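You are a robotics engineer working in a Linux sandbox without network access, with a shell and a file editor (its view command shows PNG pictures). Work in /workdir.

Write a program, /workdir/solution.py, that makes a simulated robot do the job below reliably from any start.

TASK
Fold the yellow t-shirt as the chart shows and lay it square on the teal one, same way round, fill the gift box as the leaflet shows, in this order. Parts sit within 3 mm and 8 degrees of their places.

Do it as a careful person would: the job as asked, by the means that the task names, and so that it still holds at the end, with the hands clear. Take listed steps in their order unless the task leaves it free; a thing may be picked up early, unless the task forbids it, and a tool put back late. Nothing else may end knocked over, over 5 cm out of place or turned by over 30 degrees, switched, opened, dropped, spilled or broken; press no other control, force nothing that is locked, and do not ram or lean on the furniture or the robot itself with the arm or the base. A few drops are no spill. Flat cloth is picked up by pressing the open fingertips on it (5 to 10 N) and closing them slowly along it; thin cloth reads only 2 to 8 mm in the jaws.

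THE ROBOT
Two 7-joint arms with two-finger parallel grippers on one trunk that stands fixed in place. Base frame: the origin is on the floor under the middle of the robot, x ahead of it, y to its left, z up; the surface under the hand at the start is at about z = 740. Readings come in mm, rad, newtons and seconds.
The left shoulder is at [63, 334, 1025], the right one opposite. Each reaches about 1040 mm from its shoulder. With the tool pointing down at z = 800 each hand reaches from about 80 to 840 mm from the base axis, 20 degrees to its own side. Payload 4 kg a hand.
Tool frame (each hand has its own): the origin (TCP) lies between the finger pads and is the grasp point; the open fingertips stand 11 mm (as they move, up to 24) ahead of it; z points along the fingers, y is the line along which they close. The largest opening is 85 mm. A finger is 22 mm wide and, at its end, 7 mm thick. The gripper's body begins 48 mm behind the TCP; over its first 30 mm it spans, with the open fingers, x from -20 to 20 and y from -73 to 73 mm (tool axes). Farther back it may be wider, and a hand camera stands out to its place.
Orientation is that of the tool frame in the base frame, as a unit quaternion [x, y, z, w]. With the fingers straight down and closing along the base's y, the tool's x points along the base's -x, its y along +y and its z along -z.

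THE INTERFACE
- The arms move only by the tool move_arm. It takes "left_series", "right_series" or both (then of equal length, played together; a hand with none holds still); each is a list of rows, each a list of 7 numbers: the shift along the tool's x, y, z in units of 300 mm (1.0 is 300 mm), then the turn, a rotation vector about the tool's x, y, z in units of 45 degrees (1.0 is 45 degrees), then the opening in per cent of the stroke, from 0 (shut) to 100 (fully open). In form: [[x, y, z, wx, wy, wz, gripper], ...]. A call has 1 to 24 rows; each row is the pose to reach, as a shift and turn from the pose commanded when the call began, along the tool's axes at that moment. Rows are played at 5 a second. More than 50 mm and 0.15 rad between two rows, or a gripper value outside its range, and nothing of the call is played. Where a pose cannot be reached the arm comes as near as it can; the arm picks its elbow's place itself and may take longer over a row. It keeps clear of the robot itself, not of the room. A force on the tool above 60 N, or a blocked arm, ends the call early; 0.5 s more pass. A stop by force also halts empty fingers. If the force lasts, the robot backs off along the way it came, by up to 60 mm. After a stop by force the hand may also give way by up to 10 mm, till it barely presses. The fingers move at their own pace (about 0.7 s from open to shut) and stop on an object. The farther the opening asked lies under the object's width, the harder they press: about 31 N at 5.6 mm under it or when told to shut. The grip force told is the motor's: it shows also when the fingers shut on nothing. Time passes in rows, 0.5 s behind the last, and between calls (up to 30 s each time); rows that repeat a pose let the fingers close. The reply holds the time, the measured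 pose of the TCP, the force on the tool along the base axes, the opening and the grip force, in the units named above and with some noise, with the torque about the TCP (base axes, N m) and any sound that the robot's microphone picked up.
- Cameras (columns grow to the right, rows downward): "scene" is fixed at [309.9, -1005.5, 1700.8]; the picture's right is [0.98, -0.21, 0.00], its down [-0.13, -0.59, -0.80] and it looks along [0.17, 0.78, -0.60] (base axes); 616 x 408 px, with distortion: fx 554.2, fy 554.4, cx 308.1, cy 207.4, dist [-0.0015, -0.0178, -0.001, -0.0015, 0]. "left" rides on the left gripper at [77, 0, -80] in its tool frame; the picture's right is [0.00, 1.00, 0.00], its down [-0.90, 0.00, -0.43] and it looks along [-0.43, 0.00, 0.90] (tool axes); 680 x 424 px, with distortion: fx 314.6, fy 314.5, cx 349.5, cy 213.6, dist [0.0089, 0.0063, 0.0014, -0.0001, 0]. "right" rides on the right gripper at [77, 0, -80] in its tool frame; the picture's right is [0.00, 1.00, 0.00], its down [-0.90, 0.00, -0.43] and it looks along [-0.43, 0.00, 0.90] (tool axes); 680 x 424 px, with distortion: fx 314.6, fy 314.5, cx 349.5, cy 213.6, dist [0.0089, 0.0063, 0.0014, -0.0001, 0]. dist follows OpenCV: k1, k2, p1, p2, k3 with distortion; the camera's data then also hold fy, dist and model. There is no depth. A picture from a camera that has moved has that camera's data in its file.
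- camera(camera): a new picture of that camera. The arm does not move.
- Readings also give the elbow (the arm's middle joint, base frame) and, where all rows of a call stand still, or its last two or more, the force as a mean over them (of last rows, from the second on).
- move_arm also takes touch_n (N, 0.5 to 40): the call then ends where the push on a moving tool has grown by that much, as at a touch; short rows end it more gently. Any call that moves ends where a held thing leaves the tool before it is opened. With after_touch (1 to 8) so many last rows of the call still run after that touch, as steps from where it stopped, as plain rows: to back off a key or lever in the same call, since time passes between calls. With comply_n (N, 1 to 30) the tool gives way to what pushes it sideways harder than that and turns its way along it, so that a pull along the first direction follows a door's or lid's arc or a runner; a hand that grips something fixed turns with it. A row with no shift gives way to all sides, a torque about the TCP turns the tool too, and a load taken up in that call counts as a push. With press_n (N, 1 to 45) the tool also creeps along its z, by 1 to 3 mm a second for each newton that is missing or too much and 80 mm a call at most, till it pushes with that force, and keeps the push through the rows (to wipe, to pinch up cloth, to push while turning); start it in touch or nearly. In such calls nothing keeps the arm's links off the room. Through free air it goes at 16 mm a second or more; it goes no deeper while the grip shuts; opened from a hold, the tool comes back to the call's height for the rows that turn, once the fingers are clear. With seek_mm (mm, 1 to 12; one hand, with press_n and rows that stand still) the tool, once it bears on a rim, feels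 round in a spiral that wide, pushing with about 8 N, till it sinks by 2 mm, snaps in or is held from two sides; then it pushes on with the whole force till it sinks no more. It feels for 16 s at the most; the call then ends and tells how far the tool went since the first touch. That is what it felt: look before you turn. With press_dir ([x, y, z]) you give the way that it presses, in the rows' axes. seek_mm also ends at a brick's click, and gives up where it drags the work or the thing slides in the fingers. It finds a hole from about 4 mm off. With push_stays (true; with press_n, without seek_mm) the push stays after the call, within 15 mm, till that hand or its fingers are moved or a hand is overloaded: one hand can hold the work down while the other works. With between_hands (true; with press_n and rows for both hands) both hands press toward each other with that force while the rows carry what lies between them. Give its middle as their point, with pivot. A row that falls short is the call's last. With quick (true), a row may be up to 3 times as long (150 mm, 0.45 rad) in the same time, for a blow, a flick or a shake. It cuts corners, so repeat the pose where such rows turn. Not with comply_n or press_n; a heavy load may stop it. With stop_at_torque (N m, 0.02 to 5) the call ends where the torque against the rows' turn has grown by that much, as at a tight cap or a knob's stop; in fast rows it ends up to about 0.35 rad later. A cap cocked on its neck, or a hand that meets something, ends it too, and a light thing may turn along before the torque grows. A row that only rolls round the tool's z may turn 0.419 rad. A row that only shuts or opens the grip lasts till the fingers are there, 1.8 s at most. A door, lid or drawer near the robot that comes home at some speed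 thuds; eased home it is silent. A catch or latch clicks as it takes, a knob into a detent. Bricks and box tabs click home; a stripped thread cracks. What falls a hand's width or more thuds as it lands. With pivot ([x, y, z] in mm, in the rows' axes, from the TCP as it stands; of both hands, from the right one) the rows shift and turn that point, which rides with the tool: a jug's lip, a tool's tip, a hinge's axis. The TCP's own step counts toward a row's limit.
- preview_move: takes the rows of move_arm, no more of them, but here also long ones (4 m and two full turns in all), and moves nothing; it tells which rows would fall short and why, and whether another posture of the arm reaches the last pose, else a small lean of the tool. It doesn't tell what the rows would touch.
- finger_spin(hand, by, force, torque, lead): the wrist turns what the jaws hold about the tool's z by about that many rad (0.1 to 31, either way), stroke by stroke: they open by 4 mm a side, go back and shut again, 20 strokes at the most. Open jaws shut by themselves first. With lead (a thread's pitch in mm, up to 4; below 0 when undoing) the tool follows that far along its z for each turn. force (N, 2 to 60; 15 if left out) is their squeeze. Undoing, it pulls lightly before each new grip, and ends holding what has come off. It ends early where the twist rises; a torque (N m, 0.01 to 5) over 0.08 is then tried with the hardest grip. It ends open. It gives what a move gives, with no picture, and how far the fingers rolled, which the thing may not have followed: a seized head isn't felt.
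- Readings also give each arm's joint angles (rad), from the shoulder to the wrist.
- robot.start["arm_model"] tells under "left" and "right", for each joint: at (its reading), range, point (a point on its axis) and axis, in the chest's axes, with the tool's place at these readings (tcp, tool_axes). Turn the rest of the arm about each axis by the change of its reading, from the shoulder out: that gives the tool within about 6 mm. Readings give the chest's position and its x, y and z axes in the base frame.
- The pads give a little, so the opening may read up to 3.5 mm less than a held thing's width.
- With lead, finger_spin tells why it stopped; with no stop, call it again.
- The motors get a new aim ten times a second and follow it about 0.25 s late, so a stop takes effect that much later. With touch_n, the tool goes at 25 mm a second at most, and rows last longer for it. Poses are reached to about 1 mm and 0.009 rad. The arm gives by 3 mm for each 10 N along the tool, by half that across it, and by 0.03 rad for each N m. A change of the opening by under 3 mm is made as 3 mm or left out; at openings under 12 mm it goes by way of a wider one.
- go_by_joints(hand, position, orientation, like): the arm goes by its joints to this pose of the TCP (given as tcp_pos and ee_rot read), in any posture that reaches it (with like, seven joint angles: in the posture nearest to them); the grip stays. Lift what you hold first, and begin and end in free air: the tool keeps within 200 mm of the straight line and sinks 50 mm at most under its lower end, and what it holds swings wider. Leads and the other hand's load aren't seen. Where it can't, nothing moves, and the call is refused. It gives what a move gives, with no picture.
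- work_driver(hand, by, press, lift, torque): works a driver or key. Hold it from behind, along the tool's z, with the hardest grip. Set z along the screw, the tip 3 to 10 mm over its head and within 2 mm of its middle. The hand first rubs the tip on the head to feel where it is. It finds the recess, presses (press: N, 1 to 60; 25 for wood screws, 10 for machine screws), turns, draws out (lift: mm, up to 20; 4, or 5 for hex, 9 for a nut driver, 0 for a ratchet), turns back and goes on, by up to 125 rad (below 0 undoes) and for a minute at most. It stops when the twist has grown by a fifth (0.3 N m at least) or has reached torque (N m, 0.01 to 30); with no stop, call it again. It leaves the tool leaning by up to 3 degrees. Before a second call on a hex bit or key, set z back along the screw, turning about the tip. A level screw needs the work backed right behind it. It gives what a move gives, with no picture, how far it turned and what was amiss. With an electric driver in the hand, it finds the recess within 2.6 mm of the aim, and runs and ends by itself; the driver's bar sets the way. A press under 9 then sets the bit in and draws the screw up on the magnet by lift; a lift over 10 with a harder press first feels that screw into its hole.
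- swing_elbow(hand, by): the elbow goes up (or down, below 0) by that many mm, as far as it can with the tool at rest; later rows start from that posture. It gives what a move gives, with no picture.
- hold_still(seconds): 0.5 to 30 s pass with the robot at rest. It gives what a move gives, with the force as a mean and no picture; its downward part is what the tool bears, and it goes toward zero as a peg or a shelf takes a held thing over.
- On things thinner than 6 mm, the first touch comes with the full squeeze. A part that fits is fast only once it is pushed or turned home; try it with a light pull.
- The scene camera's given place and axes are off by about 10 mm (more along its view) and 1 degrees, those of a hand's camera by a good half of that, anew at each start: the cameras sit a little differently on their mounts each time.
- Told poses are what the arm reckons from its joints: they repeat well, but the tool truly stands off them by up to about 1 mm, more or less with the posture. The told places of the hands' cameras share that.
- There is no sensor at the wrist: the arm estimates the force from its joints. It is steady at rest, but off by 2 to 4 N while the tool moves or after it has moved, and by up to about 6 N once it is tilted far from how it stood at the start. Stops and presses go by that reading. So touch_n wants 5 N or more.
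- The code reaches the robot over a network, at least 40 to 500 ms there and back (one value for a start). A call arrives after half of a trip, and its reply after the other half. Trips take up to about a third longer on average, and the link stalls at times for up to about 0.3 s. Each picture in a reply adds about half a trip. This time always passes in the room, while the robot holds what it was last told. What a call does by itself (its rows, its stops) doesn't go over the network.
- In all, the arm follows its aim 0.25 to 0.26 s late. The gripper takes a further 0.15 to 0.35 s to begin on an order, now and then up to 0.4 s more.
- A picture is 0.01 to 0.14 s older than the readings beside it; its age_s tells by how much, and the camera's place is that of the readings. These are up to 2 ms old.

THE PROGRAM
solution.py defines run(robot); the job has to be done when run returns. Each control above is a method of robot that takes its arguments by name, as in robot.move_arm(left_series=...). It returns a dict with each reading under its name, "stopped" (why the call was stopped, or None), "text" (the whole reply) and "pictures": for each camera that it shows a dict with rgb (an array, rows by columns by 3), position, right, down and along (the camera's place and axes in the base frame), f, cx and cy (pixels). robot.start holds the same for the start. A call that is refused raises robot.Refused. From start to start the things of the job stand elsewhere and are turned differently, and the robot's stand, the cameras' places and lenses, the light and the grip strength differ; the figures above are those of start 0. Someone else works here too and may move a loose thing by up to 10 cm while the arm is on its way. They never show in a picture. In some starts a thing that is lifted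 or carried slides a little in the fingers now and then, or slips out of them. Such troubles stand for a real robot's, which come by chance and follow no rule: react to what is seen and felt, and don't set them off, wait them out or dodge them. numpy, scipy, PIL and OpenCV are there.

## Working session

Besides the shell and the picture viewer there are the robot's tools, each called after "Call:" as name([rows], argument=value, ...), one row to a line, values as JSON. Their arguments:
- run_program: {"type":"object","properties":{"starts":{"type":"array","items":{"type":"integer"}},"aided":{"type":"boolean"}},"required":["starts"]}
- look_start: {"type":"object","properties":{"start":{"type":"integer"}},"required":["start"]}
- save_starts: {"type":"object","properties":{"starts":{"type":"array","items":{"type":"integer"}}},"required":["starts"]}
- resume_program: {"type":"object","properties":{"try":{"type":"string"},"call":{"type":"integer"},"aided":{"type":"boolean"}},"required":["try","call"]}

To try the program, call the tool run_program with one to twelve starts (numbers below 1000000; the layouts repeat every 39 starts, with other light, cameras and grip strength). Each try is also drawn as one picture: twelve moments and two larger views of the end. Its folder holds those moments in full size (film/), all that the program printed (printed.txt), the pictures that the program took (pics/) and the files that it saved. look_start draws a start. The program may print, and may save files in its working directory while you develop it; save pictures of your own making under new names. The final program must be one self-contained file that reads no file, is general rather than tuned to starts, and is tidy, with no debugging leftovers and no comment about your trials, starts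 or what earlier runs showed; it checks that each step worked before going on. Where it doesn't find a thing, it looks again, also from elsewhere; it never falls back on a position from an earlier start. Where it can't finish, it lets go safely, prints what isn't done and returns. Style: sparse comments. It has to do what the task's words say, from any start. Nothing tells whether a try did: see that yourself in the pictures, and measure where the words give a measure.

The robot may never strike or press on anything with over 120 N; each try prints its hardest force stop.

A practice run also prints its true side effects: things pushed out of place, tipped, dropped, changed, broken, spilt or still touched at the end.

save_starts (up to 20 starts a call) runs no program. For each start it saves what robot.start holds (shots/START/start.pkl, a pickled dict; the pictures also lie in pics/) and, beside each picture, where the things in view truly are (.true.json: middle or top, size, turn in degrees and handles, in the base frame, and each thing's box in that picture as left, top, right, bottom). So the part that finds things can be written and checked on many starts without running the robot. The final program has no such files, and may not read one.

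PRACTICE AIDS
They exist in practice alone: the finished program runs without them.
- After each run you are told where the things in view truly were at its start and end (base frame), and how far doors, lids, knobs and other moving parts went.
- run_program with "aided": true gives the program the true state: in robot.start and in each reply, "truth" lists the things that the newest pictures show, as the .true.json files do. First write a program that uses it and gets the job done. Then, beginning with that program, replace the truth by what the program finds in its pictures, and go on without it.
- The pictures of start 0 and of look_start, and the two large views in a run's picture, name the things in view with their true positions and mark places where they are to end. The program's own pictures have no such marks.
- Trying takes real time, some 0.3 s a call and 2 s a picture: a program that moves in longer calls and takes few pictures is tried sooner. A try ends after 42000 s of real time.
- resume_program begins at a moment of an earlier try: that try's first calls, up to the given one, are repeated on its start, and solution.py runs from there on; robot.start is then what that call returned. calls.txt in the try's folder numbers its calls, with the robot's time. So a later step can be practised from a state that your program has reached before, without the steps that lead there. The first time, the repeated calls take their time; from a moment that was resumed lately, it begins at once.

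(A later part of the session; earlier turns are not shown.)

Call:
run_program(starts=[4046,4052,4018,4019,4022,4026,4029,4035,4037,4043,4047,4051])

```text
start 4046: the program ran to its end; ended at 741 s after 410 calls; force stops 0; side effects: none; picture: runs/067_start4046/film.png
truly, at the start (base frame, mm): yellow t-shirt middle [695.0, 474.0, 761.0], its own corners (two of the hem, then the upper outer ends) [[660.0, 463.0, 751.0], [685.0, 475.0, 741.0], [727.0, 428.0, 741.0], [608.0, 519.0, 741.0]], the middle of its top edge [722.0, 527.0, 743.0], 22% lying open; small glasses case middle [542.0, 70.0, 759.0], turned 2.0 degrees; strap tin middle [495.0, -226.0, 757.0], turned 71.0 degrees; lens mist bottle middle [533.0, -100.0, 783.0], turned 115.0 degrees; sun stick middle [453.0, 13.0, 771.0], turned -19.0 degrees; wipes box middle [535.0, 233.0, 770.0], turned 14.0 degrees; blue cloth middle [666.0, -292.0, 762.0], its own corners [[679.0, -345.0, 740.0], [778.0, -297.0, 740.0], [721.0, -346.0, 771.0], [630.0, -225.0, 740.0]], 20% lying open; gift box middle [720.0, -30.0, 754.0], turned -90.0 degrees; folded teal t-shirt middle [717.0, 25.0, 754.0], turned -90.0 degrees
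truly, at the end (base frame, mm): yellow t-shirt middle [706.0, 24.0, 778.0], its own corners (two of the hem, then the upper outer ends) [[803.0, 63.0, 773.0], [804.0, -18.0, 775.0], [735.0, 24.0, 770.0], [725.0, 10.0, 779.0]], the middle of its top edge [817.0, 28.0, 766.0], 27% lying open; small glasses case middle [779.0, -138.0, 765.0], turned -90.0 degrees; strap tin middle [680.0, -112.0, 763.0], turned 58.0 degrees; lens mist bottle middle [680.0, -168.0, 789.0], turned 104.0 degrees; sun stick middle [622.0, -106.0, 777.0], turned 27.0 degrees; wipes box middle [622.0, -162.0, 776.0], turned 90.0 degrees
While clearing the table: stopped in row 4 (left hand): the held thing left the tool; the commanded pose is now the measured one
While filling the box: stopped in row 4 (right hand): the held thing left the tool; the commanded pose is now the measured one
While filling the box: stopped in row 4 (right hand): the held thing left the tool; the commanded pose is now the measured one
Done.

start 4052: the program ran to its end; ended at 569 s after 351 calls; force stops 0; side effects: none; picture: runs/067_start4052/film.png
truly, at the start (base frame, mm): yellow t-shirt middle [692.0, 185.0, 761.0], its own corners (two of the hem, then the upper outer ends) [[657.0, 185.0, 750.0], [684.0, 190.0, 741.0], [710.0, 132.0, 741.0], [622.0, 254.0, 741.0]], the middle of its top edge [734.0, 229.0, 743.0], 22% lying open; small glasses case middle [432.0, -98.0, 759.0], turned 173.0 degrees; strap tin middle [462.0, -217.0, 757.0], turned 2.0 degrees; lens mist bottle middle [554.0, 11.0, 783.0], turned 62.0 degrees; sun stick middle [402.0, -246.0, 771.0], turned 160.0 degrees; wipes box middle [460.0, -315.0, 770.0], turned -124.0 degrees; gift box middle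 [670.0, -280.0, 754.0], turned -90.0 degrees; folded teal t-shirt middle [667.0, -225.0, 754.0], turned -90.0 degrees; blue cloth middle [616.0, -542.0, 762.0], its own corners [[629.0, -595.0, 740.0], [728.0, -547.0, 740.0], [671.0, -596.0, 771.0], [580.0, -475.0, 740.0]], 20% lying open
truly, at the end (base frame, mm): yellow t-shirt middle [651.0, -228.0, 776.0], its own corners (two of the hem, then the upper outer ends) [[726.0, -179.0, 772.0], [747.0, -329.0, 771.0], [653.0, -244.0, 770.0], [647.0, -217.0, 770.0]], the middle of its top edge [775.0, -236.0, 766.0], 31% lying open; small glasses case middle [731.0, -388.0, 765.0], turned 90.0 degrees; strap tin middle [633.0, -362.0, 763.0], turned -29.0 degrees; lens mist bottle middle [633.0, -419.0, 789.0], turned 27.0 degrees; sun stick middle [575.0, -357.0, 777.0], turned -124.0 degrees; wipes box middle [574.0, -413.0, 776.0], turned -90.0 degrees; blue cloth middle [616.0, -542.0, 762.0], its own corners [[629.0, -595.0, 740.0], [728.0, -547.0, 740.0], [671.0, -596.0, 771.0], [580.0, -475.0, 740.0]], 20% lying open
Done.

start 4018: the program ran to its end; ended at 647 s after 367 calls; force stops 0; side effects: none; picture: runs/067_start4018/film.png
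truly, at the start (base frame, mm): yellow t-shirt middle [675.0, 335.0, 761.0], its own corners (two of the hem, then the upper outer ends) [[640.0, 328.0, 750.0], [666.0, 337.0, 741.0], [702.0, 285.0, 741.0], [594.0, 389.0, 741.0]], the middle of its top edge [708.0, 385.0, 743.0], 23% lying open; small glasses case middle [664.0, 143.0, 759.0], turned 55.0 degrees; strap tin middle [478.0, -210.0, 757.0], turned 52.0 degrees; lens mist bottle middle [482.0, -24.0, 783.0], turned -142.0 degrees; sun stick middle [414.0, -4.0, 771.0], turned 82.0 degrees; wipes box middle [557.0, 91.0, 770.0], turned -56.0 degrees; folded teal t-shirt middle [667.0, -75.0, 754.0], turned -90.0 degrees; gift box middle [670.0, -130.0, 754.0], turned -90.0 degrees
truly, at the end (base frame, mm): yellow t-shirt middle [659.0, -73.0, 777.0], its own corners (two of the hem, then the upper outer ends) [[746.0, -33.0, 773.0], [738.0, -123.0, 771.0], [680.0, -74.0, 773.0], [688.0, -22.0, 785.0]], the middle of its top edge [782.0, -73.0, 766.0], 30% lying open; small glasses case middle [729.0, -237.0, 765.0], turned 90.0 degrees; strap tin middle [631.0, -210.0, 763.0], turned 36.0 degrees; lens mist bottle middle [629.0, -268.0, 789.0], turned -163.0 degrees; sun stick middle [572.0, -205.0, 777.0], turned 144.0 degrees; wipes box middle [572.0, -261.0, 776.0], turned -90.0 degrees; blue cloth middle [616.0, -392.0, 762.0], its own corners [[629.0, -445.0, 740.0], [728.0, -397.0, 740.0], [671.0, -446.0, 771.0], [580.0, -325.0, 740.0]], 20% lying open
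Done.

start 4019: the program ran to its end; ended at 541 s after 325 calls; force stops 0; side effects: none; picture: runs/067_start4019/film.png
truly, at the start (base frame, mm): yellow t-shirt middle [731.0, 236.0, 761.0], its own corners (two of the hem, then the upper outer ends) [[695.0, 240.0, 750.0], [723.0, 241.0, 741.0], [742.0, 181.0, 741.0], [669.0, 311.0, 741.0]], the middle of its top edge [777.0, 274.0, 743.0], 23% lying open; small glasses case middle [494.0, -164.0, 759.0], turned -18.0 degrees; strap tin middle [552.0, 64.0, 757.0], turned -144.0 degrees; lens mist bottle middle [430.0, -275.0, 783.0], turned 72.0 degrees; sun stick middle [549.0, -311.0, 771.0], turned -114.0 degrees; wipes box middle [662.0, 58.0, 770.0], turned 83.0 degrees; gift box middle [770.0, -180.0, 754.0], turned -90.0 degrees; folded teal t-shirt middle [767.0, -125.0, 754.0], turned -90.0 degrees; blue cloth middle [716.0, -442.0, 762.0], its own corners [[729.0, -495.0, 740.0], [828.0, -447.0, 740.0], [771.0, -496.0, 771.0], [680.0, -375.0, 740.0]], 20% lying open
truly, at the end (base frame, mm): yellow t-shirt middle [747.0, -125.0, 778.0], its own corners (two of the hem, then the upper outer ends) [[841.0, -76.0, 772.0], [850.0, -161.0, 774.0], [739.0, -180.0, 774.0], [754.0, -130.0, 772.0]], the middle of its top edge [863.0, -124.0, 766.0], 27% lying open; small glasses case middle [828.0, -287.0, 765.0], turned -90.0 degrees; strap tin middle [731.0, -261.0, 763.0], turned 177.0 degrees; lens mist bottle middle [730.0, -318.0, 789.0], turned 63.0 degrees; sun stick middle [672.0, -255.0, 777.0], turned -26.0 degrees; wipes box middle [672.0, -312.0, 776.0], turned 90.0 degrees; blue cloth middle [716.0, -442.0, 762.0], its own corners [[729.0, -495.0, 740.0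], [828.0, -447.0, 740.0], [771.0, -496.0, 771.0], [680.0, -375.0, 740.0]], 20% lying open
Done.

start 4022: the program ran to its end; ended at 558 s after 330 calls; force stops 0; side effects: none; picture: runs/067_start4022/film.png
truly, at the start (base frame, mm): yellow t-shirt middle [790.0, 206.0, 761.0], its own corners (two of the hem, then the upper outer ends) [[755.0, 217.0, 750.0], [783.0, 213.0, 741.0], [791.0, 150.0, 741.0], [743.0, 292.0, 741.0]], the middle of its top edge [842.0, 235.0, 743.0], 22% lying open; small glasses case middle [537.0, -241.0, 759.0], turned 75.0 degrees; strap tin middle [562.0, -63.0, 757.0], turned -29.0 degrees; lens mist bottle middle [569.0, -376.0, 783.0], turned -76.0 degrees; sun stick middle [598.0, -150.0, 771.0], turned 143.0 degrees; wipes box middle [636.0, 7.0, 770.0], turned -13.0 degrees
truly, at the end (base frame, mm): yellow t-shirt middle [753.0, -223.0, 776.0], its own corners (two of the hem, then the upper outer ends) [[831.0, -192.0, 774.0], [833.0, -305.0, 769.0], [786.0, -244.0, 773.0], [793.0, -237.0, 783.0]], the middle of its top edge [879.0, -214.0, 766.0], 32% lying open; small glasses case middle [826.0, -386.0, 765.0], turned 90.0 degrees; strap tin middle [729.0, -360.0, 763.0], turned -71.0 degrees; lens mist bottle middle [729.0, -417.0, 789.0], turned -71.0 degrees; sun stick middle [670.0, -355.0, 777.0], turned -130.0 degrees; wipes box middle [670.0, -412.0, 776.0], turned -90.0 degrees; blue cloth middle [716.0, -542.0, 762.0], its own corners [[729.0, -595.0, 740.0], [828.0, -547.0, 740.0], [771.0, -596.0, 771.0], [680.0, -475.0, 740.0]], 20% lying open
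Done.

start 4026: the program ran to its end; ended at 561 s after 331 calls; force stops 0; side effects: none; picture: runs/067_start4026/film.png
truly, at the start (base frame, mm): yellow t-shirt middle [613.0, 354.0, 761.0], its own corners (two of the hem, then the upper outer ends) [[578.0, 365.0, 750.0], [606.0, 361.0, 741.0], [613.0, 298.0, 741.0], [566.0, 440.0, 741.0]], the middle of its top edge [665.0, 383.0, 743.0], 23% lying open; small glasses case middle [530.0, -59.0, 759.0], turned 7.0 degrees; strap tin middle [443.0, -146.0, 757.0], turned 14.0 degrees; lens mist bottle middle [339.0, -89.0, 783.0], turned -43.0 degrees; sun stick middle [676.0, 151.0, 771.0], turned -54.0 degrees; wipes box middle [500.0, 85.0, 770.0], turned 8.0 degrees; blue cloth middle [666.0, -342.0, 762.0], its own corners [[679.0, -395.0, 740.0], [778.0, -347.0, 740.0], [721.0, -396.0, 771.0], [630.0, -275.0, 740.0]], 20% lying open; gift box middle [720.0, -80.0, 754.0], turned -90.0 degrees; folded teal t-shirt middle [717.0, -25.0, 754.0], turned -90.0 degrees
truly, at the end (base frame, mm): yellow t-shirt middle [698.0, -22.0, 778.0], its own corners (two of the hem, then the upper outer ends) [[781.0, 18.0, 770.0], [774.0, -54.0, 770.0], [716.0, -58.0, 776.0], [722.0, 21.0, 781.0]], the middle of its top edge [818.0, -23.0, 766.0], 28% lying open; small glasses case middle [777.0, -187.0, 765.0], turned -90.0 degrees; strap tin middle [681.0, -161.0, 763.0], turned 3.0 degrees; lens mist bottle middle [680.0, -218.0, 789.0], turned -83.0 degrees; sun stick middle [622.0, -156.0, 777.0], turned 52.0 degrees; wipes box middle [622.0, -211.0, 776.0], turned -90.0 degrees; blue cloth middle [666.0, -342.0, 762.0], its own corners [[679.0, -395.0, 740.0], [778.0, -347.0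, 740.0], [721.0, -396.0, 771.0], [630.0, -275.0, 740.0]], 20% lying open
Done.

start 4029: the program ran to its end; ended at 531 s after 328 calls; force stops 0; side effects: none; picture: runs/067_start4029/film.png
truly, at the start (base frame, mm): yellow t-shirt middle [606.0, 87.0, 761.0], its own corners (two of the hem, then the upper outer ends) [[570.0, 83.0, 750.0], [597.0, 91.0, 741.0], [630.0, 37.0, 741.0], [527.0, 146.0, 741.0]], the middle of its top edge [641.0, 136.0, 743.0], 23% lying open; small glasses case middle [484.0, -270.0, 759.0], turned 5.0 degrees; strap tin middle [635.0, -130.0, 757.0], turned -144.0 degrees; lens mist bottle middle [350.0, -355.0, 783.0], turned -93.0 degrees; sun stick middle [426.0, -165.0, 771.0], turned -84.0 degrees; wipes box middle [465.0, -416.0, 770.0], turned 37.0 degrees; blue cloth middle [616.0, -642.0, 762.0], its own corners [[629.0, -695.0, 740.0], [728.0, -647.0, 740.0], [671.0, -696.0, 771.0], [580.0, -575.0, 740.0]], 20% lying open; gift box middle [670.0, -380.0, 754.0], turned -90.0 degrees; folded teal t-shirt middle [667.0, -325.0, 754.0], turned -90.0 degrees
truly, at the end (base frame, mm): yellow t-shirt middle [654.0, -325.0, 777.0], its own corners (two of the hem, then the upper outer ends) [[732.0, -298.0, 770.0], [753.0, -383.0, 770.0], [679.0, -356.0, 777.0], [681.0, -316.0, 775.0]], the middle of its top edge [770.0, -340.0, 766.0], 28% lying open; small glasses case middle [729.0, -486.0, 765.0], turned -90.0 degrees; strap tin middle [631.0, -460.0, 763.0], turned -159.0 degrees; lens mist bottle middle [631.0, -519.0, 789.0], turned -88.0 degrees; sun stick middle [573.0, -456.0, 777.0], turned 12.0 degrees; wipes box middle [572.0, -513.0, 776.0], turned 90.0 degrees; blue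 cloth middle [616.0, -642.0, 762.0], its own corners [[629.0, -695.0, 740.0], [728.0, -647.0, 740.0], [671.0, -696.0, 771.0], [580.0, -575.0, 740.0]], 20% lying open; gift box middle [671.0, -380.0, 754.0], turned -90.0 degrees
Done.

start 4035: the program ran to its end; ended at 1087 s after 560 calls; force stops 0; side effects: none; picture: runs/067_start4035/film.png
truly, at the start (base frame, mm): yellow t-shirt middle [620.0, 340.0, 761.0], its own corners (two of the hem, then the upper outer ends) [[585.0, 347.0, 751.0], [612.0, 346.0, 741.0], [628.0, 285.0, 741.0], [563.0, 420.0, 741.0]], the middle of its top edge [669.0, 376.0, 743.0], 23% lying open; small glasses case middle [438.0, -64.0, 759.0], turned -129.0 degrees; strap tin middle [480.0, -278.0, 757.0], turned -38.0 degrees; lens mist bottle middle [509.0, -350.0, 783.0], turned -159.0 degrees; sun stick middle [419.0, -164.0, 771.0], turned -171.0 degrees; wipes box middle [584.0, 159.0, 770.0], turned -92.0 degrees; blue cloth middle [666.0, -392.0, 762.0], its own corners [[679.0, -445.0, 740.0], [778.0, -397.0, 740.0], [721.0, -446.0, 771.0], [630.0, -325.0, 740.0]], 20% lying open; gift box middle [720.0, -130.0, 754.0], turned -90.0 degrees; folded teal t-shirt middle [717.0, -75.0, 754.0], turned -90.0 degrees
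truly, at the end (base frame, mm): yellow t-shirt middle [700.0, -77.0, 778.0], its own corners (two of the hem, then the upper outer ends) [[803.0, -32.0, 772.0], [796.0, -131.0, 770.0], [734.0, -120.0, 776.0], [740.0, 11.0, 779.0]], the middle of its top edge [811.0, -79.0, 766.0], 28% lying open; small glasses case middle [778.0, -238.0, 765.0], turned -90.0 degrees; strap tin middle [680.0, -212.0, 763.0], turned -15.0 degrees; lens mist bottle middle [680.0, -268.0, 789.0], turned -156.0 degrees; sun stick middle [622.0, -206.0, 777.0], turned -106.0 degrees; wipes box middle [622.0, -263.0, 776.0], turned -90.0 degrees; blue cloth middle [666.0, -392.0, 762.0], its own corners [[679.0, -445.0, 740.0], [778.0, -397.0, 740.0], [721.0, -446.0, 771.0], [630.0, -325.0, 740.0]], 20% lying open
While spreading the shirt: the lower end of the hanging shirt could not be caught
Done.

start 4037: the program ran to its end; ended at 1085 s after 604 calls; force stops 0; side effects: none; picture: runs/067_start4037/film.png
truly, at the start (base frame, mm): yellow t-shirt middle [736.0, 308.0, 761.0], its own corners (two of the hem, then the upper outer ends) [[703.0, 295.0, 750.0], [726.0, 309.0, 741.0], [772.0, 265.0, 741.0], [646.0, 346.0, 741.0]], the middle of its top edge [759.0, 364.0, 743.0], 22% lying open; small glasses case middle [449.0, 86.0, 759.0], turned 48.0 degrees; strap tin middle [531.0, -96.0, 757.0], turned 176.0 degrees; lens mist bottle middle [395.0, -192.0, 783.0], turned -172.0 degrees; sun stick middle [423.0, -260.0, 771.0], turned 139.0 degrees; wipes box middle [679.0, 139.0, 770.0], turned -66.0 degrees; folded teal t-shirt middle [717.0, -125.0, 754.0], turned -90.0 degrees; gift box middle [720.0, -180.0, 754.0], turned -90.0 degrees
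truly, at the end (base frame, mm): yellow t-shirt middle [702.0, -131.0, 777.0], its own corners (two of the hem, then the upper outer ends) [[782.0, -91.0, 771.0], [782.0, -187.0, 770.0], [720.0, -176.0, 773.0], [746.0, -117.0, 770.0]], the middle of its top edge [823.0, -141.0, 766.0], 30% lying open; small glasses case middle [778.0, -289.0, 765.0], turned 90.0 degrees; strap tin middle [680.0, -263.0, 763.0], turned 165.0 degrees; lens mist bottle middle [679.0, -320.0, 789.0], turned -153.0 degrees; sun stick middle [622.0, -256.0, 777.0], turned -143.0 degrees; wipes box middle [621.0, -314.0, 776.0], turned -91.0 degrees; blue cloth middle [666.0, -442.0, 762.0], its own corners [[679.0, -495.0, 740.0], [778.0, -447.0, 740.0], [721.0, -496.0, 771.0], [630.0, -375.0, 740.0]], 20% lying open
While spreading the shirt: the shirt is not in the fingers
Done.

start 4043: the program ran to its end; ended at 1067 s after 589 calls; force stops 0; side effects: gb wipes broken; picture: runs/067_start4043/film.png
truly, at the start (base frame, mm): yellow t-shirt middle [593.0, 250.0, 761.0], its own corners (two of the hem, then the upper outer ends) [[558.0, 247.0, 750.0], [584.0, 253.0, 741.0], [615.0, 198.0, 741.0], [518.0, 312.0, 741.0]], the middle of its top edge [631.0, 297.0, 743.0], 23% lying open; small glasses case middle [474.0, 4.0, 759.0], turned 9.0 degrees; strap tin middle [441.0, -217.0, 757.0], turned 93.0 degrees; lens mist bottle middle [359.0, -90.0, 783.0], turned 38.0 degrees; sun stick middle [458.0, -292.0, 771.0], turned -107.0 degrees; wipes box middle [365.0, 37.0, 770.0], turned 138.0 degrees; gift box middle [670.0, -180.0, 754.0], turned -90.0 degrees; folded teal t-shirt middle [667.0, -125.0, 754.0], turned -90.0 degrees; blue cloth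 middle [616.0, -442.0, 762.0], its own corners [[629.0, -495.0, 740.0], [728.0, -447.0, 740.0], [671.0, -496.0, 771.0], [580.0, -375.0, 740.0]], 20% lying open; gift box leaflet middle [901.0, -170.0, 873.0], turned -90.0 degrees
truly, at the end (base frame, mm): yellow t-shirt middle [593.0, 250.0, 761.0], its own corners (two of the hem, then the upper outer ends) [[558.0, 247.0, 750.0], [584.0, 253.0, 741.0], [615.0, 198.0, 741.0], [518.0, 312.0, 741.0]], the middle of its top edge [631.0, 297.0, 743.0], 23% lying open; small glasses case middle [415.0, -420.0, 759.0], turned -104.0 degrees; strap tin middle [441.0, -217.0, 757.0], turned 93.0 degrees; lens mist bottle middle [359.0, -90.0, 783.0], turned 38.0 degrees; sun stick middle [458.0, -292.0, 771.0], turned -107.0 degrees; wipes box middle [363.0, 39.0, 770.0], turned 123.0 degrees; blue cloth middle [616.0, -442.0, 762.0], its own corners [[629.0, -495.0, 740.0], [728.0, -447.0, 740.0], [671.0, -496.0, 771.0], [580.0, -375.0, 740.0]], 20% lying open
While clearing the table: stopped in row 1 (right hand): the held thing left the tool; the commanded pose is now the measured one
While clearing the table: the wipes box could not be gripped
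While clearing the table: the wipes box could not be gripped
While folding the shirt: the table could not be cleared
While clearing the table: the wipes box could not be gripped
While clearing the table: the wipes box could not be gripped
While clearing the table: the wipes box could not be gripped
While folding the shirt: the table could not be cleared
While clearing the table: the wipes box could not be gripped
While clearing the table: the wipes box could not be gripped
While clearing the table: the wipes box could not be gripped
While folding the shirt: the table could not be cleared
Stopped: the shirt could not be folded
Not done: the shirt is not folded neatly on the teal one; the glasses case is not in its pocket; the strap tin is not in its pocket; the mist bottle is not in its pocket; the wipes box is not in its pocket; the sun stick is not in its pocket

start 4047: the program ran to its end; ended at 728 s after 381 calls; force stops 0; side effects: none; picture: runs/067_start4047/film.png
truly, at the start (base frame, mm): yellow t-shirt middle [692.0, 322.0, 761.0], its own corners (two of the hem, then the upper outer ends) [[657.0, 329.0, 751.0], [684.0, 328.0, 741.0], [699.0, 267.0, 741.0], [636.0, 402.0, 741.0]], the middle of its top edge [741.0, 358.0, 743.0], 23% lying open; small glasses case middle [381.0, 95.0, 759.0], turned 137.0 degrees; strap tin middle [486.0, -132.0, 757.0], turned -66.0 degrees; lens mist bottle middle [477.0, -48.0, 783.0], turned -97.0 degrees; sun stick middle [387.0, -292.0, 771.0], turned -95.0 degrees; wipes box middle [484.0, 32.0, 770.0], turned 97.0 degrees; gift box middle [670.0, -80.0, 754.0], turned -90.0 degrees; folded teal t-shirt middle [667.0, -25.0, 754.0], turned -90.0 degrees; blue cloth middle [616.0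, -342.0, 762.0], its own corners [[629.0, -395.0, 740.0], [728.0, -347.0, 740.0], [671.0, -396.0, 771.0], [580.0, -275.0, 740.0]], 20% lying open
truly, at the end (base frame, mm): yellow t-shirt middle [657.0, -29.0, 778.0], its own corners (two of the hem, then the upper outer ends) [[746.0, 1.0, 774.0], [740.0, -74.0, 772.0], [672.0, -52.0, 775.0], [714.0, 23.0, 780.0]], the middle of its top edge [778.0, -33.0, 766.0], 27% lying open; small glasses case middle [728.0, -187.0, 765.0], turned 90.0 degrees; strap tin middle [630.0, -161.0, 763.0], turned -91.0 degrees; lens mist bottle middle [630.0, -218.0, 789.0], turned -131.0 degrees; sun stick middle [572.0, -155.0, 777.0], turned -12.0 degrees; wipes box middle [572.0, -213.0, 776.0], turned 90.0 degrees; blue cloth middle [616.0, -342.0, 762.0], its own corners [[629.0, -395.0, 740.0], [728.0, -347.0, 740.0], [671.0, -396.0, 771.0], [580.0, -275.0, 740.0]], 20% lying open
Done.

start 4051: the program ran to its end; ended at 1416 s after 812 calls; force stops 0; side effects: none; picture: runs/067_start4051/film.png
truly, at the start (base frame, mm): yellow t-shirt middle [762.0, 335.0, 761.0], its own corners (two of the hem, then the upper outer ends) [[727.0, 324.0, 750.0], [752.0, 336.0, 741.0], [793.0, 289.0, 741.0], [675.0, 380.0, 741.0]], the middle of its top edge [789.0, 388.0, 743.0], 23% lying open; small glasses case middle [558.0, 91.0, 759.0], turned 93.0 degrees; strap tin middle [588.0, -307.0, 757.0], turned 15.0 degrees; lens mist bottle middle [538.0, -14.0, 783.0], turned 35.0 degrees; sun stick middle [716.0, 52.0, 771.0], turned -106.0 degrees; wipes box middle [443.0, -248.0, 770.0], turned 7.0 degrees; blue cloth middle [716.0, -442.0, 762.0], its own corners [[729.0, -495.0, 740.0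], [828.0, -447.0, 740.0], [771.0, -496.0, 771.0], [680.0, -375.0, 740.0]], 20% lying open; gift box middle [770.0, -180.0, 754.0], turned -90.0 degrees
truly, at the end (base frame, mm): yellow t-shirt middle [756.0, -124.0, 778.0], its own corners (two of the hem, then the upper outer ends) [[855.0, -63.0, 772.0], [847.0, -185.0, 769.0], [785.0, -197.0, 778.0], [741.0, -64.0, 774.0]], the middle of its top edge [870.0, -109.0, 766.0], 28% lying open; small glasses case middle [829.0, -287.0, 765.0], turned 90.0 degrees; strap tin middle [732.0, -262.0, 763.0], turned 12.0 degrees; lens mist bottle middle [732.0, -319.0, 789.0], turned 27.0 degrees; sun stick middle [674.0, -257.0, 777.0], turned 0.0 degrees; wipes box middle [674.0, -312.0, 776.0], turned -90.0 degrees; blue cloth middle [716.0, -442.0, 762.0], its own corners [[729.0, -495.0, 740.0], [828.0, -447.0, 740.0], [771.0, -496.0, 771.0], [680.0, -375.0, 740.0]], 20% lying open
While clearing the table: stopped in row 4 (right hand): the held thing left the tool; the commanded pose is now the measured one
While folding the shirt: the shirt could not be spread out
Done.
```

```bash
cd /workdir; ls; ls tools fin; wc -l fin/*.py solution.py; cmp solution.py data/solution_067.py && echo same
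```

```text
build.sh
data
fin
fin_034
fin_046
fin_049
fin_054
fin_060
fin_061
fin_064
fin_067
mk.sh
pics
runs
shots
solution.py
src
start0
tools
view
fin:
1_geometry.py
2_vision.py
3_things.py
4_arms.py
5_bench.py
6_shirt.py
7_unfold.py
8_fold.py
9_run.py

tools:
bx.py
cap.py
d14.py
d18.py
devsol.py
ed.py
f18.py
final.py
final2.py
fing.py
fing2.py
lib.py
lint.py
mock.py
mont.py
neck.py
ov.py
ov2.py
pic.py
plan.py
seats.py
starts.json
steps.py
t1.py
t10.py
t11.py
t12.py
t13.py
t14.py
t15.py
t16.py
t17.py
t18.py
t19.py
t2.py
t20.py
t21.py
t22.py
t23.py
t24.py
t25.py
t26.py
t27.py
t28.py
t29.py
t3.py
t30.py
t31.py
t32.py
t33.py
t34.py
t35.py
t36.py
t4.py
t5.py
t50.py
t51.py
t52.py
t53.py
t54.py
t55.py
t56.py
t57.py
t6.py
t60.py
t61.py
t65.py
t7.py
t8.py
t9.py
tk.py
   166 fin/1_geometry.py
   146 fin/2_vision.py
   237 fin/3_things.py
   104 fin/4_arms.py
   373 fin/5_bench.py
    95 fin/6_shirt.py
   281 fin/7_unfold.py
   201 fin/8_fold.py
   130 fin/9_run.py
  1733 solution.py
  3466 total
same
```

```bash
cd /workdir; rm -f view/a.png; time python3 tools/final2.py 067
```

```text
067_start4018 1 L [87, 91, 94, 95, 91] R [-80, -82, -89, -95, -94] near [-113, -116, -111] far [101, 105, 102] box [-116.  -95.] [115.  96.] size [231. 191.] over 2.0
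067_start4019 1 L [89, 90, 95, 101, 99] R [-88, -88, -90, -91, -89] near [-119, -120, -115] far [92, 89, 91] box [-120.  -92.] [101. 101.] size [221. 193.] over 13.5
067_start4022 3 L [97, 99, 104, 108, 110] R [-92, -99, -100, -98, -94] near [-117, -120, -114] far [103, 106, 102] box [-120. -100.] [118. 111.] size [238. 211.] over 22.0
067_start4026 1 L [84, 88, 94, 97, 97] R [-77, -80, -84, -85, -83] near [-117, -120, -118] far [90, 91, 91] box [-120.  -85.] [104.  98.] size [224. 183.] over 10.5
067_start4029 1 L [83, 86, 90, 94, 92] R [-85, -87, -94, -101, -101] near [-116, -120, -115] far [95, 96, 97] box [-121. -102.] [111.  94.] size [232. 196.] over 7.5
067_start4035 1 L [87, 88, 91, 88, 84] R [-90, -95, -101, -104, -101] near [-115, -120, -118] far [94, 87, 90] box [-120. -104.] [99. 95.] size [219. 199.] over 15.5
067_start4037 1 L [88, 85, 89, 92, 92] R [-90, -94, -100, -102, -101] near [-116, -121, -118] far [98, 101, 103] box [-121. -102.] [114.  92.] size [235. 194.] over 7.5
067_start4043 none
067_start4046 1 L [87, 91, 95, 99, 102] R [-88, -87, -87, -86, -82] near [-114, -115, -108] far [96, 92, 102] box [-115.  -88.] [107. 103.] size [222. 191.] over 8.5
067_start4047 3 L [83, 79, 82, 87, 83] R [-88, -93, -94, -94, -91] near [-109, -116, -114] far [102, 103, 102] box [-117.  -94.] [111.  87.] size [228. 181.] over 8.0
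067_start4051 1 L [87, 92, 98, 101, 101] R [-85, -88, -96, -100, -100] near [-113, -117, -111] far [99, 98, 97] box [-118. -100.] [110. 101.] size [228. 201.] over 12.0
067_start4052 3 L [86, 86, 90, 93, 87] R [-94, -103, -105, -109, -108] near [-121, -122, -116] far [98, 100, 101] box [-122. -110.] [113.  94.] size [235. 204.] over 15.5
real	0m14.768s
user	0m12.793s
sys	0m1.832s
```

View /workdir/view/a.png

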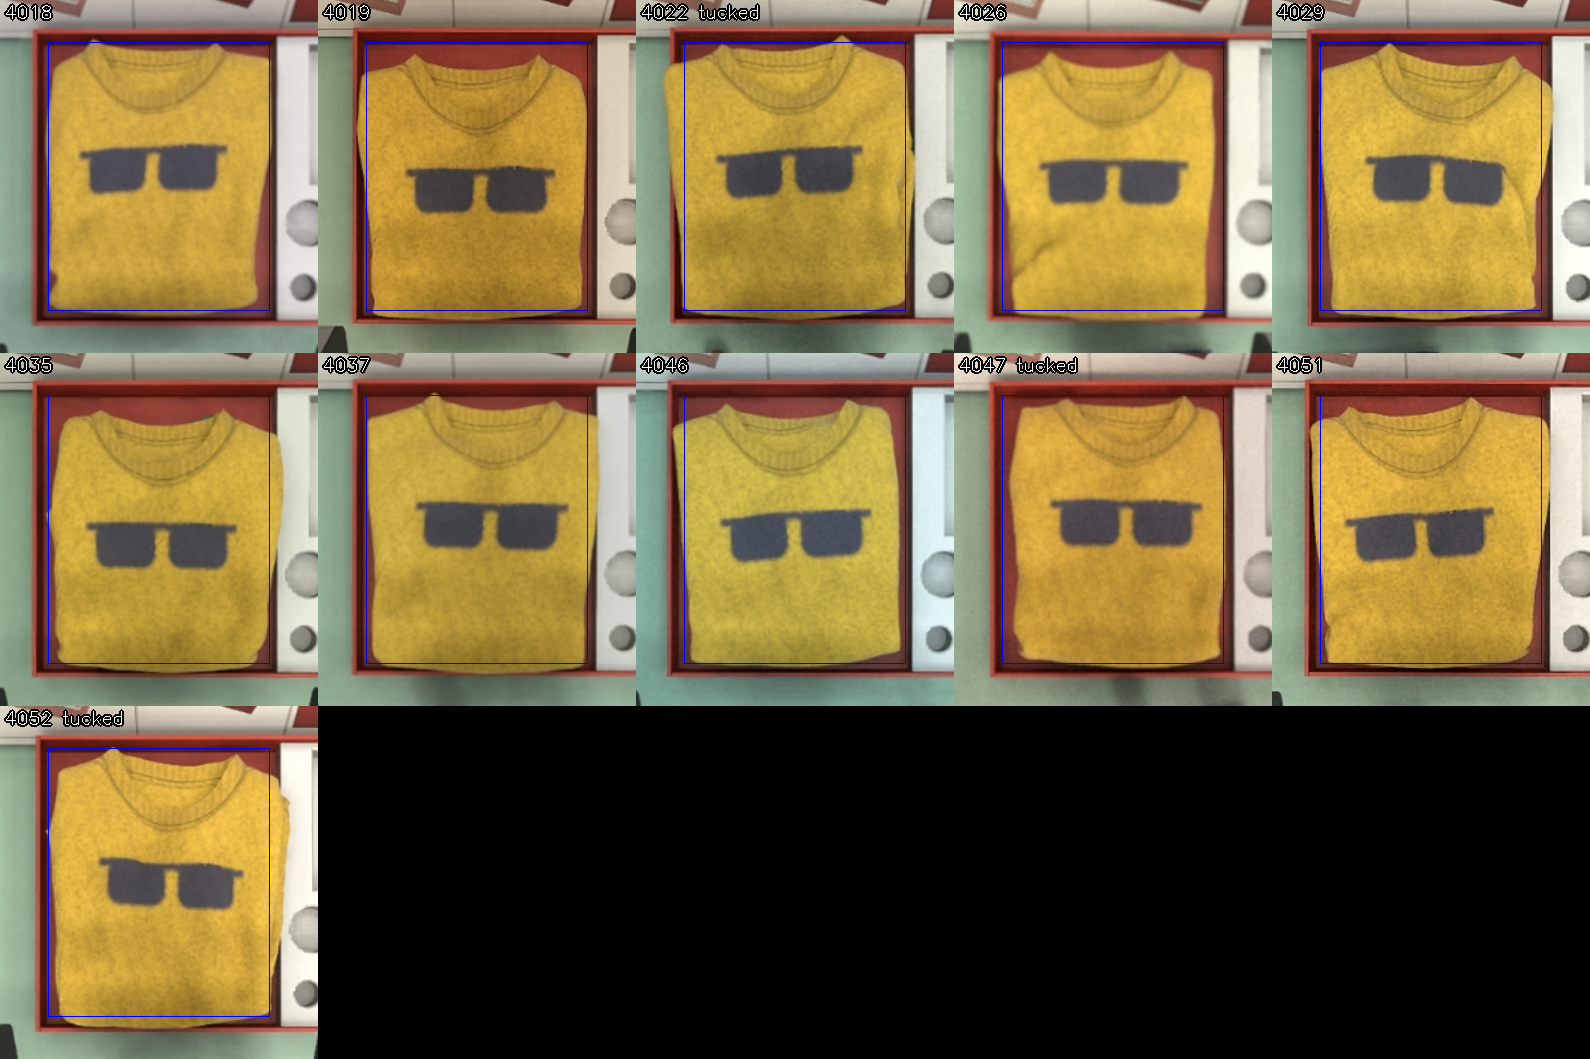

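```bash
cd /workdir; cat tools/final2.py; cat tools/pic.py; ls runs | tail -14; cat runs/067_start4043/printed.txt; cat runs/067_start4043/calls.txt | cut -c1-200 | head -120
```

```text
exec(open('/workdir/tools/pic.py').read().split("\nif __name__")[0])
ims=[];lab=[]
for run in sorted(sum([glob.glob('/workdir/runs/%s*'%a) for a in sys.argv[1:]],[])):
    run=os.path.basename(run); I=index(run); P={n:json.load(open(f[:-4]+'.json'))['position'] for n,(f,h,t) in I.items()}
    ns=[n for n in I if I[n][1]=='right' and 1120<P[n][2]<1136 and abs(json.load(open(I[n][0][:-4]+'.json'))['along'][2])>0.9]
    if not ns: print(run,'none'); continue
    bs=[b for n in [m for m in I if P[m][2]>1372 and m<ns[-1]][2:][-4:] for b in [find_box(pic(run,n))] if b]
    box=Frame(np.median([b.origin for b in bs],0),np.median([b.yaw for b in bs])); c=box.point(-3,55,0)
    o=Outline(pic(run,ns[-1]),c,box.yaw,780); top=o.view
    print(run,len(ns),'L',[round(o.side(1,s,6)) for s in (-85,-40,0,40,70)],'R',[round(o.side(-1,s,6)) for s in (-85,-40,0,40,70)],'near',[round(o.end(-1,t,8)) for t in (60,0,-60)],'far',[round(o.end(1,t,8)) for t in (70,0,-70)],'box',o.edge.min(0),o.edge.max(0),'size',np.ptp(o.edge,axis=0),'over',overhang(o))
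    S,T=np.mgrid[150:-150:-0.85,135:-135:-0.85]
    im=top.sample(top.rgb,o.point(S,T,780)).copy(); cv2.rectangle(im,(int(41/.85),int(36/.85)),(int(229/.85),int(264/.85)),(0,0,255),1)
    ims.append(im); lab.append(run.split('start')[1]+(' tucked' if len(ns)>1 else ''))
show(ims,5,lab,1.0)
exec(open('/workdir/tools/cap.py').read().split("import os\nif __name__")[0])
import json,functools
def rawpic(f):
    p=json.load(open(f[:-4]+'.json')); p['rgb']=cv2.imread(f)[:,:,::-1].copy(); return p
@functools.lru_cache(None)
def index(run):
    fs=sorted((f for f in glob.glob(f'/workdir/runs/{run}/pics/*.png') if not os.path.basename(f).startswith('000')),key=lambda f:int(os.path.basename(f).split('_')[0]))
    calls=[l.split() for l in open(f'/workdir/runs/{run}/calls.txt') if 'camera' in l]
    return {int(c[0]):(f,f.split('_')[-1][:-4],float(c[1])) for c,f in zip(calls,fs)}
@functools.lru_cache(None)
def optics(run):
    o={}
    for h in HANDS:
        t=[rawpic(f'/workdir/runs/{run}/pics/000_{h}.png')]+[rawpic(f) for f,hh,_ in list(index(run).values())[:4] if hh==h]
        v=View(t[0]); R=Rot.from_matrix(v.told_axes.T@CAMERA_AXES)
        o[h]=mount_error(t,Pose(v.told_eye-R.apply(CAMERA_AT),R)),colour_cast(View(t[-1]))
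    pickle.dump(o,open(f'/workdir/runs/{run}/optics.pkl','wb')) if os.access(f'/workdir/runs/{run}',os.W_OK) else None
    os.makedirs('/workdir/data/optics',exist_ok=True); pickle.dump(o,open(f'/workdir/data/optics/{run}.pkl','wb'))
    return o
def pic(run,n):
    f,h,t=index(run)[n]; v=View(rawpic(f),*optics(run)[h]); v.hand,v.n,v.t=h,n,t
    R=v.told_axes.T@CAMERA_AXES; v.rot=Rot.from_matrix(R); v.tcp=v.told_eye-v.rot.apply(CAMERA_AT); return v
def label(v):
    y,s=posture(v.hand,v.tcp,v.rot); return '%d %s t%d %s y%d l%d'%(v.n,v.hand[0],v.t,v.tcp.round().astype(int).tolist(),y,round(math.degrees(np.linalg.norm(s))))
if __name__=='__main__' and len(sys.argv)>3:
    run,cols,scale=sys.argv[1],int(sys.argv[2]),float(sys.argv[3]); ns=[]
    for a in sys.argv[4:]:
        lo,hi=(a.split('-')*2)[:2]; ns+=[n for n in index(run) if int(lo)<=n<=int(hi)]
    vs=[pic(run,n) for n in ns]
    if scale: show([v.rgb for v in vs],cols,[label(v) for v in vs],scale)
    else: print(' | '.join(label(v) for v in vs))
065_start4021
066_start4021
067_start4018
067_start4019
067_start4022
067_start4026
067_start4029
067_start4035
067_start4037
067_start4043
067_start4046
067_start4047
067_start4051
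067_start4052
While clearing the table: stopped in row 1 (right hand): the held thing left the tool; the commanded pose is now the measured one
While clearing the table: the wipes box could not be gripped
While clearing the table: the wipes box could not be gripped
While folding the shirt: the table could not be cleared
While clearing the table: the wipes box could not be gripped
While clearing the table: the wipes box could not be gripped
While clearing the table: the wipes box could not be gripped
While folding the shirt: the table could not be cleared
While clearing the table: the wipes box could not be gripped
While clearing the table: the wipes box could not be gripped
While clearing the table: the wipes box could not be gripped
While folding the shirt: the table could not be cleared
Stopped: the shirt could not be folded
Not done: the shirt is not folded neatly on the teal one; the glasses case is not in its pocket; the strap tin is not in its pocket; the mist bottle is not in its pocket; the wipes box is not in its pocket; the sun stick is not in its pocket
1 9.7 s go_by_joints
2 10.1 s camera
3 20.1 s go_by_joints
4 20.5 s camera
5 22.1 s move_arm
6 22.5 s camera
7 24.0 s move_arm
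8 24.5 s camera
9 26.9 s move_arm
10 27.5 s camera
11 28.1 s camera
12 30.5 s move_arm
13 30.9 s camera
14 31.5 s camera
15 37.9 s move_arm
16 41.7 s move_arm
17 42.1 s camera
18 43.8 s move_arm
19 46.4 s move_arm
20 47.6 s move_arm
21 49.3 s move_arm
22 50.6 s move_arm
23 51.1 s camera
24 53.1 s move_arm
25 53.5 s camera
26 55.3 s move_arm
27 57.8 s move_arm
28 60.1 s move_arm
29 60.6 s camera
30 62.5 s move_arm
31 66.9 s move_arm
32 68.6 s move_arm
33 71.2 s move_arm
34 72.7 s move_arm
35 74.0 s move_arm
36 75.6 s move_arm
37 76.9 s move_arm
38 80.8 s move_arm
39 81.2 s camera
40 81.8 s camera
41 88.5 s move_arm
42 92.2 s move_arm
43 92.5 s camera
44 94.6 s move_arm
45 97.6 s move_arm
46 99.1 s move_arm
47 99.5 s camera
48 100.8 s move_arm
49 102.3 s move_arm
50 106.4 s move_arm
51 106.9 s camera
52 107.5 s camera
53 113.9 s move_arm
54 118.1 s move_arm
55 118.5 s camera
56 120.4 s move_arm
57 123.3 s move_arm
58 125.0 s move_arm
59 126.5 s move_arm
60 128.1 s move_arm
61 129.7 s move_arm
62 131.3 s move_arm
63 133.2 s move_arm
64 133.6 s camera
65 135.9 s move_arm
66 138.8 s move_arm
67 140.4 s move_arm
68 141.7 s move_arm
69 143.2 s move_arm
70 144.8 s move_arm
71 146.5 s move_arm
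72 147.9 s move_arm
73 148.3 s camera
74 150.4 s move_arm
75 153.3 s move_arm
76 154.9 s move_arm
77 156.6 s move_arm
78 158.2 s move_arm
79 159.6 s move_arm
80 161.4 s move_arm
81 163.2 s move_arm
82 163.6 s camera
83 165.7 s move_arm
84 168.7 s move_arm
85 170.2 s move_arm
86 171.5 s move_arm
87 173.0 s move_arm
88 174.5 s move_arm
89 176.2 s move_arm
90 177.6 s move_arm
91 178.1 s camera
92 180.2 s move_arm
93 183.2 s move_arm
94 184.9 s move_arm
95 186.6 s move_arm
96 188.1 s move_arm
97 189.8 s move_arm
98 191.5 s move_arm
99 192.8 s move_arm
100 193.3 s camera
101 195.4 s move_arm
102 198.3 s move_arm
103 200.0 s move_arm
104 201.3 s move_arm
105 202.9 s move_arm
106 204.7 s move_arm
107 206.4 s move_arm
108 208.3 s move_arm
109 208.7 s camera
110 210.7 s move_arm
111 213.7 s move_arm
112 215.3 s move_arm
113 216.6 s move_arm
114 217.9 s move_arm
115 219.7 s move_arm
116 221.4 s move_arm
117 224.9 s move_arm
118 225.4 s camera
119 226.0 s camera
120 232.4 s move_arm
```

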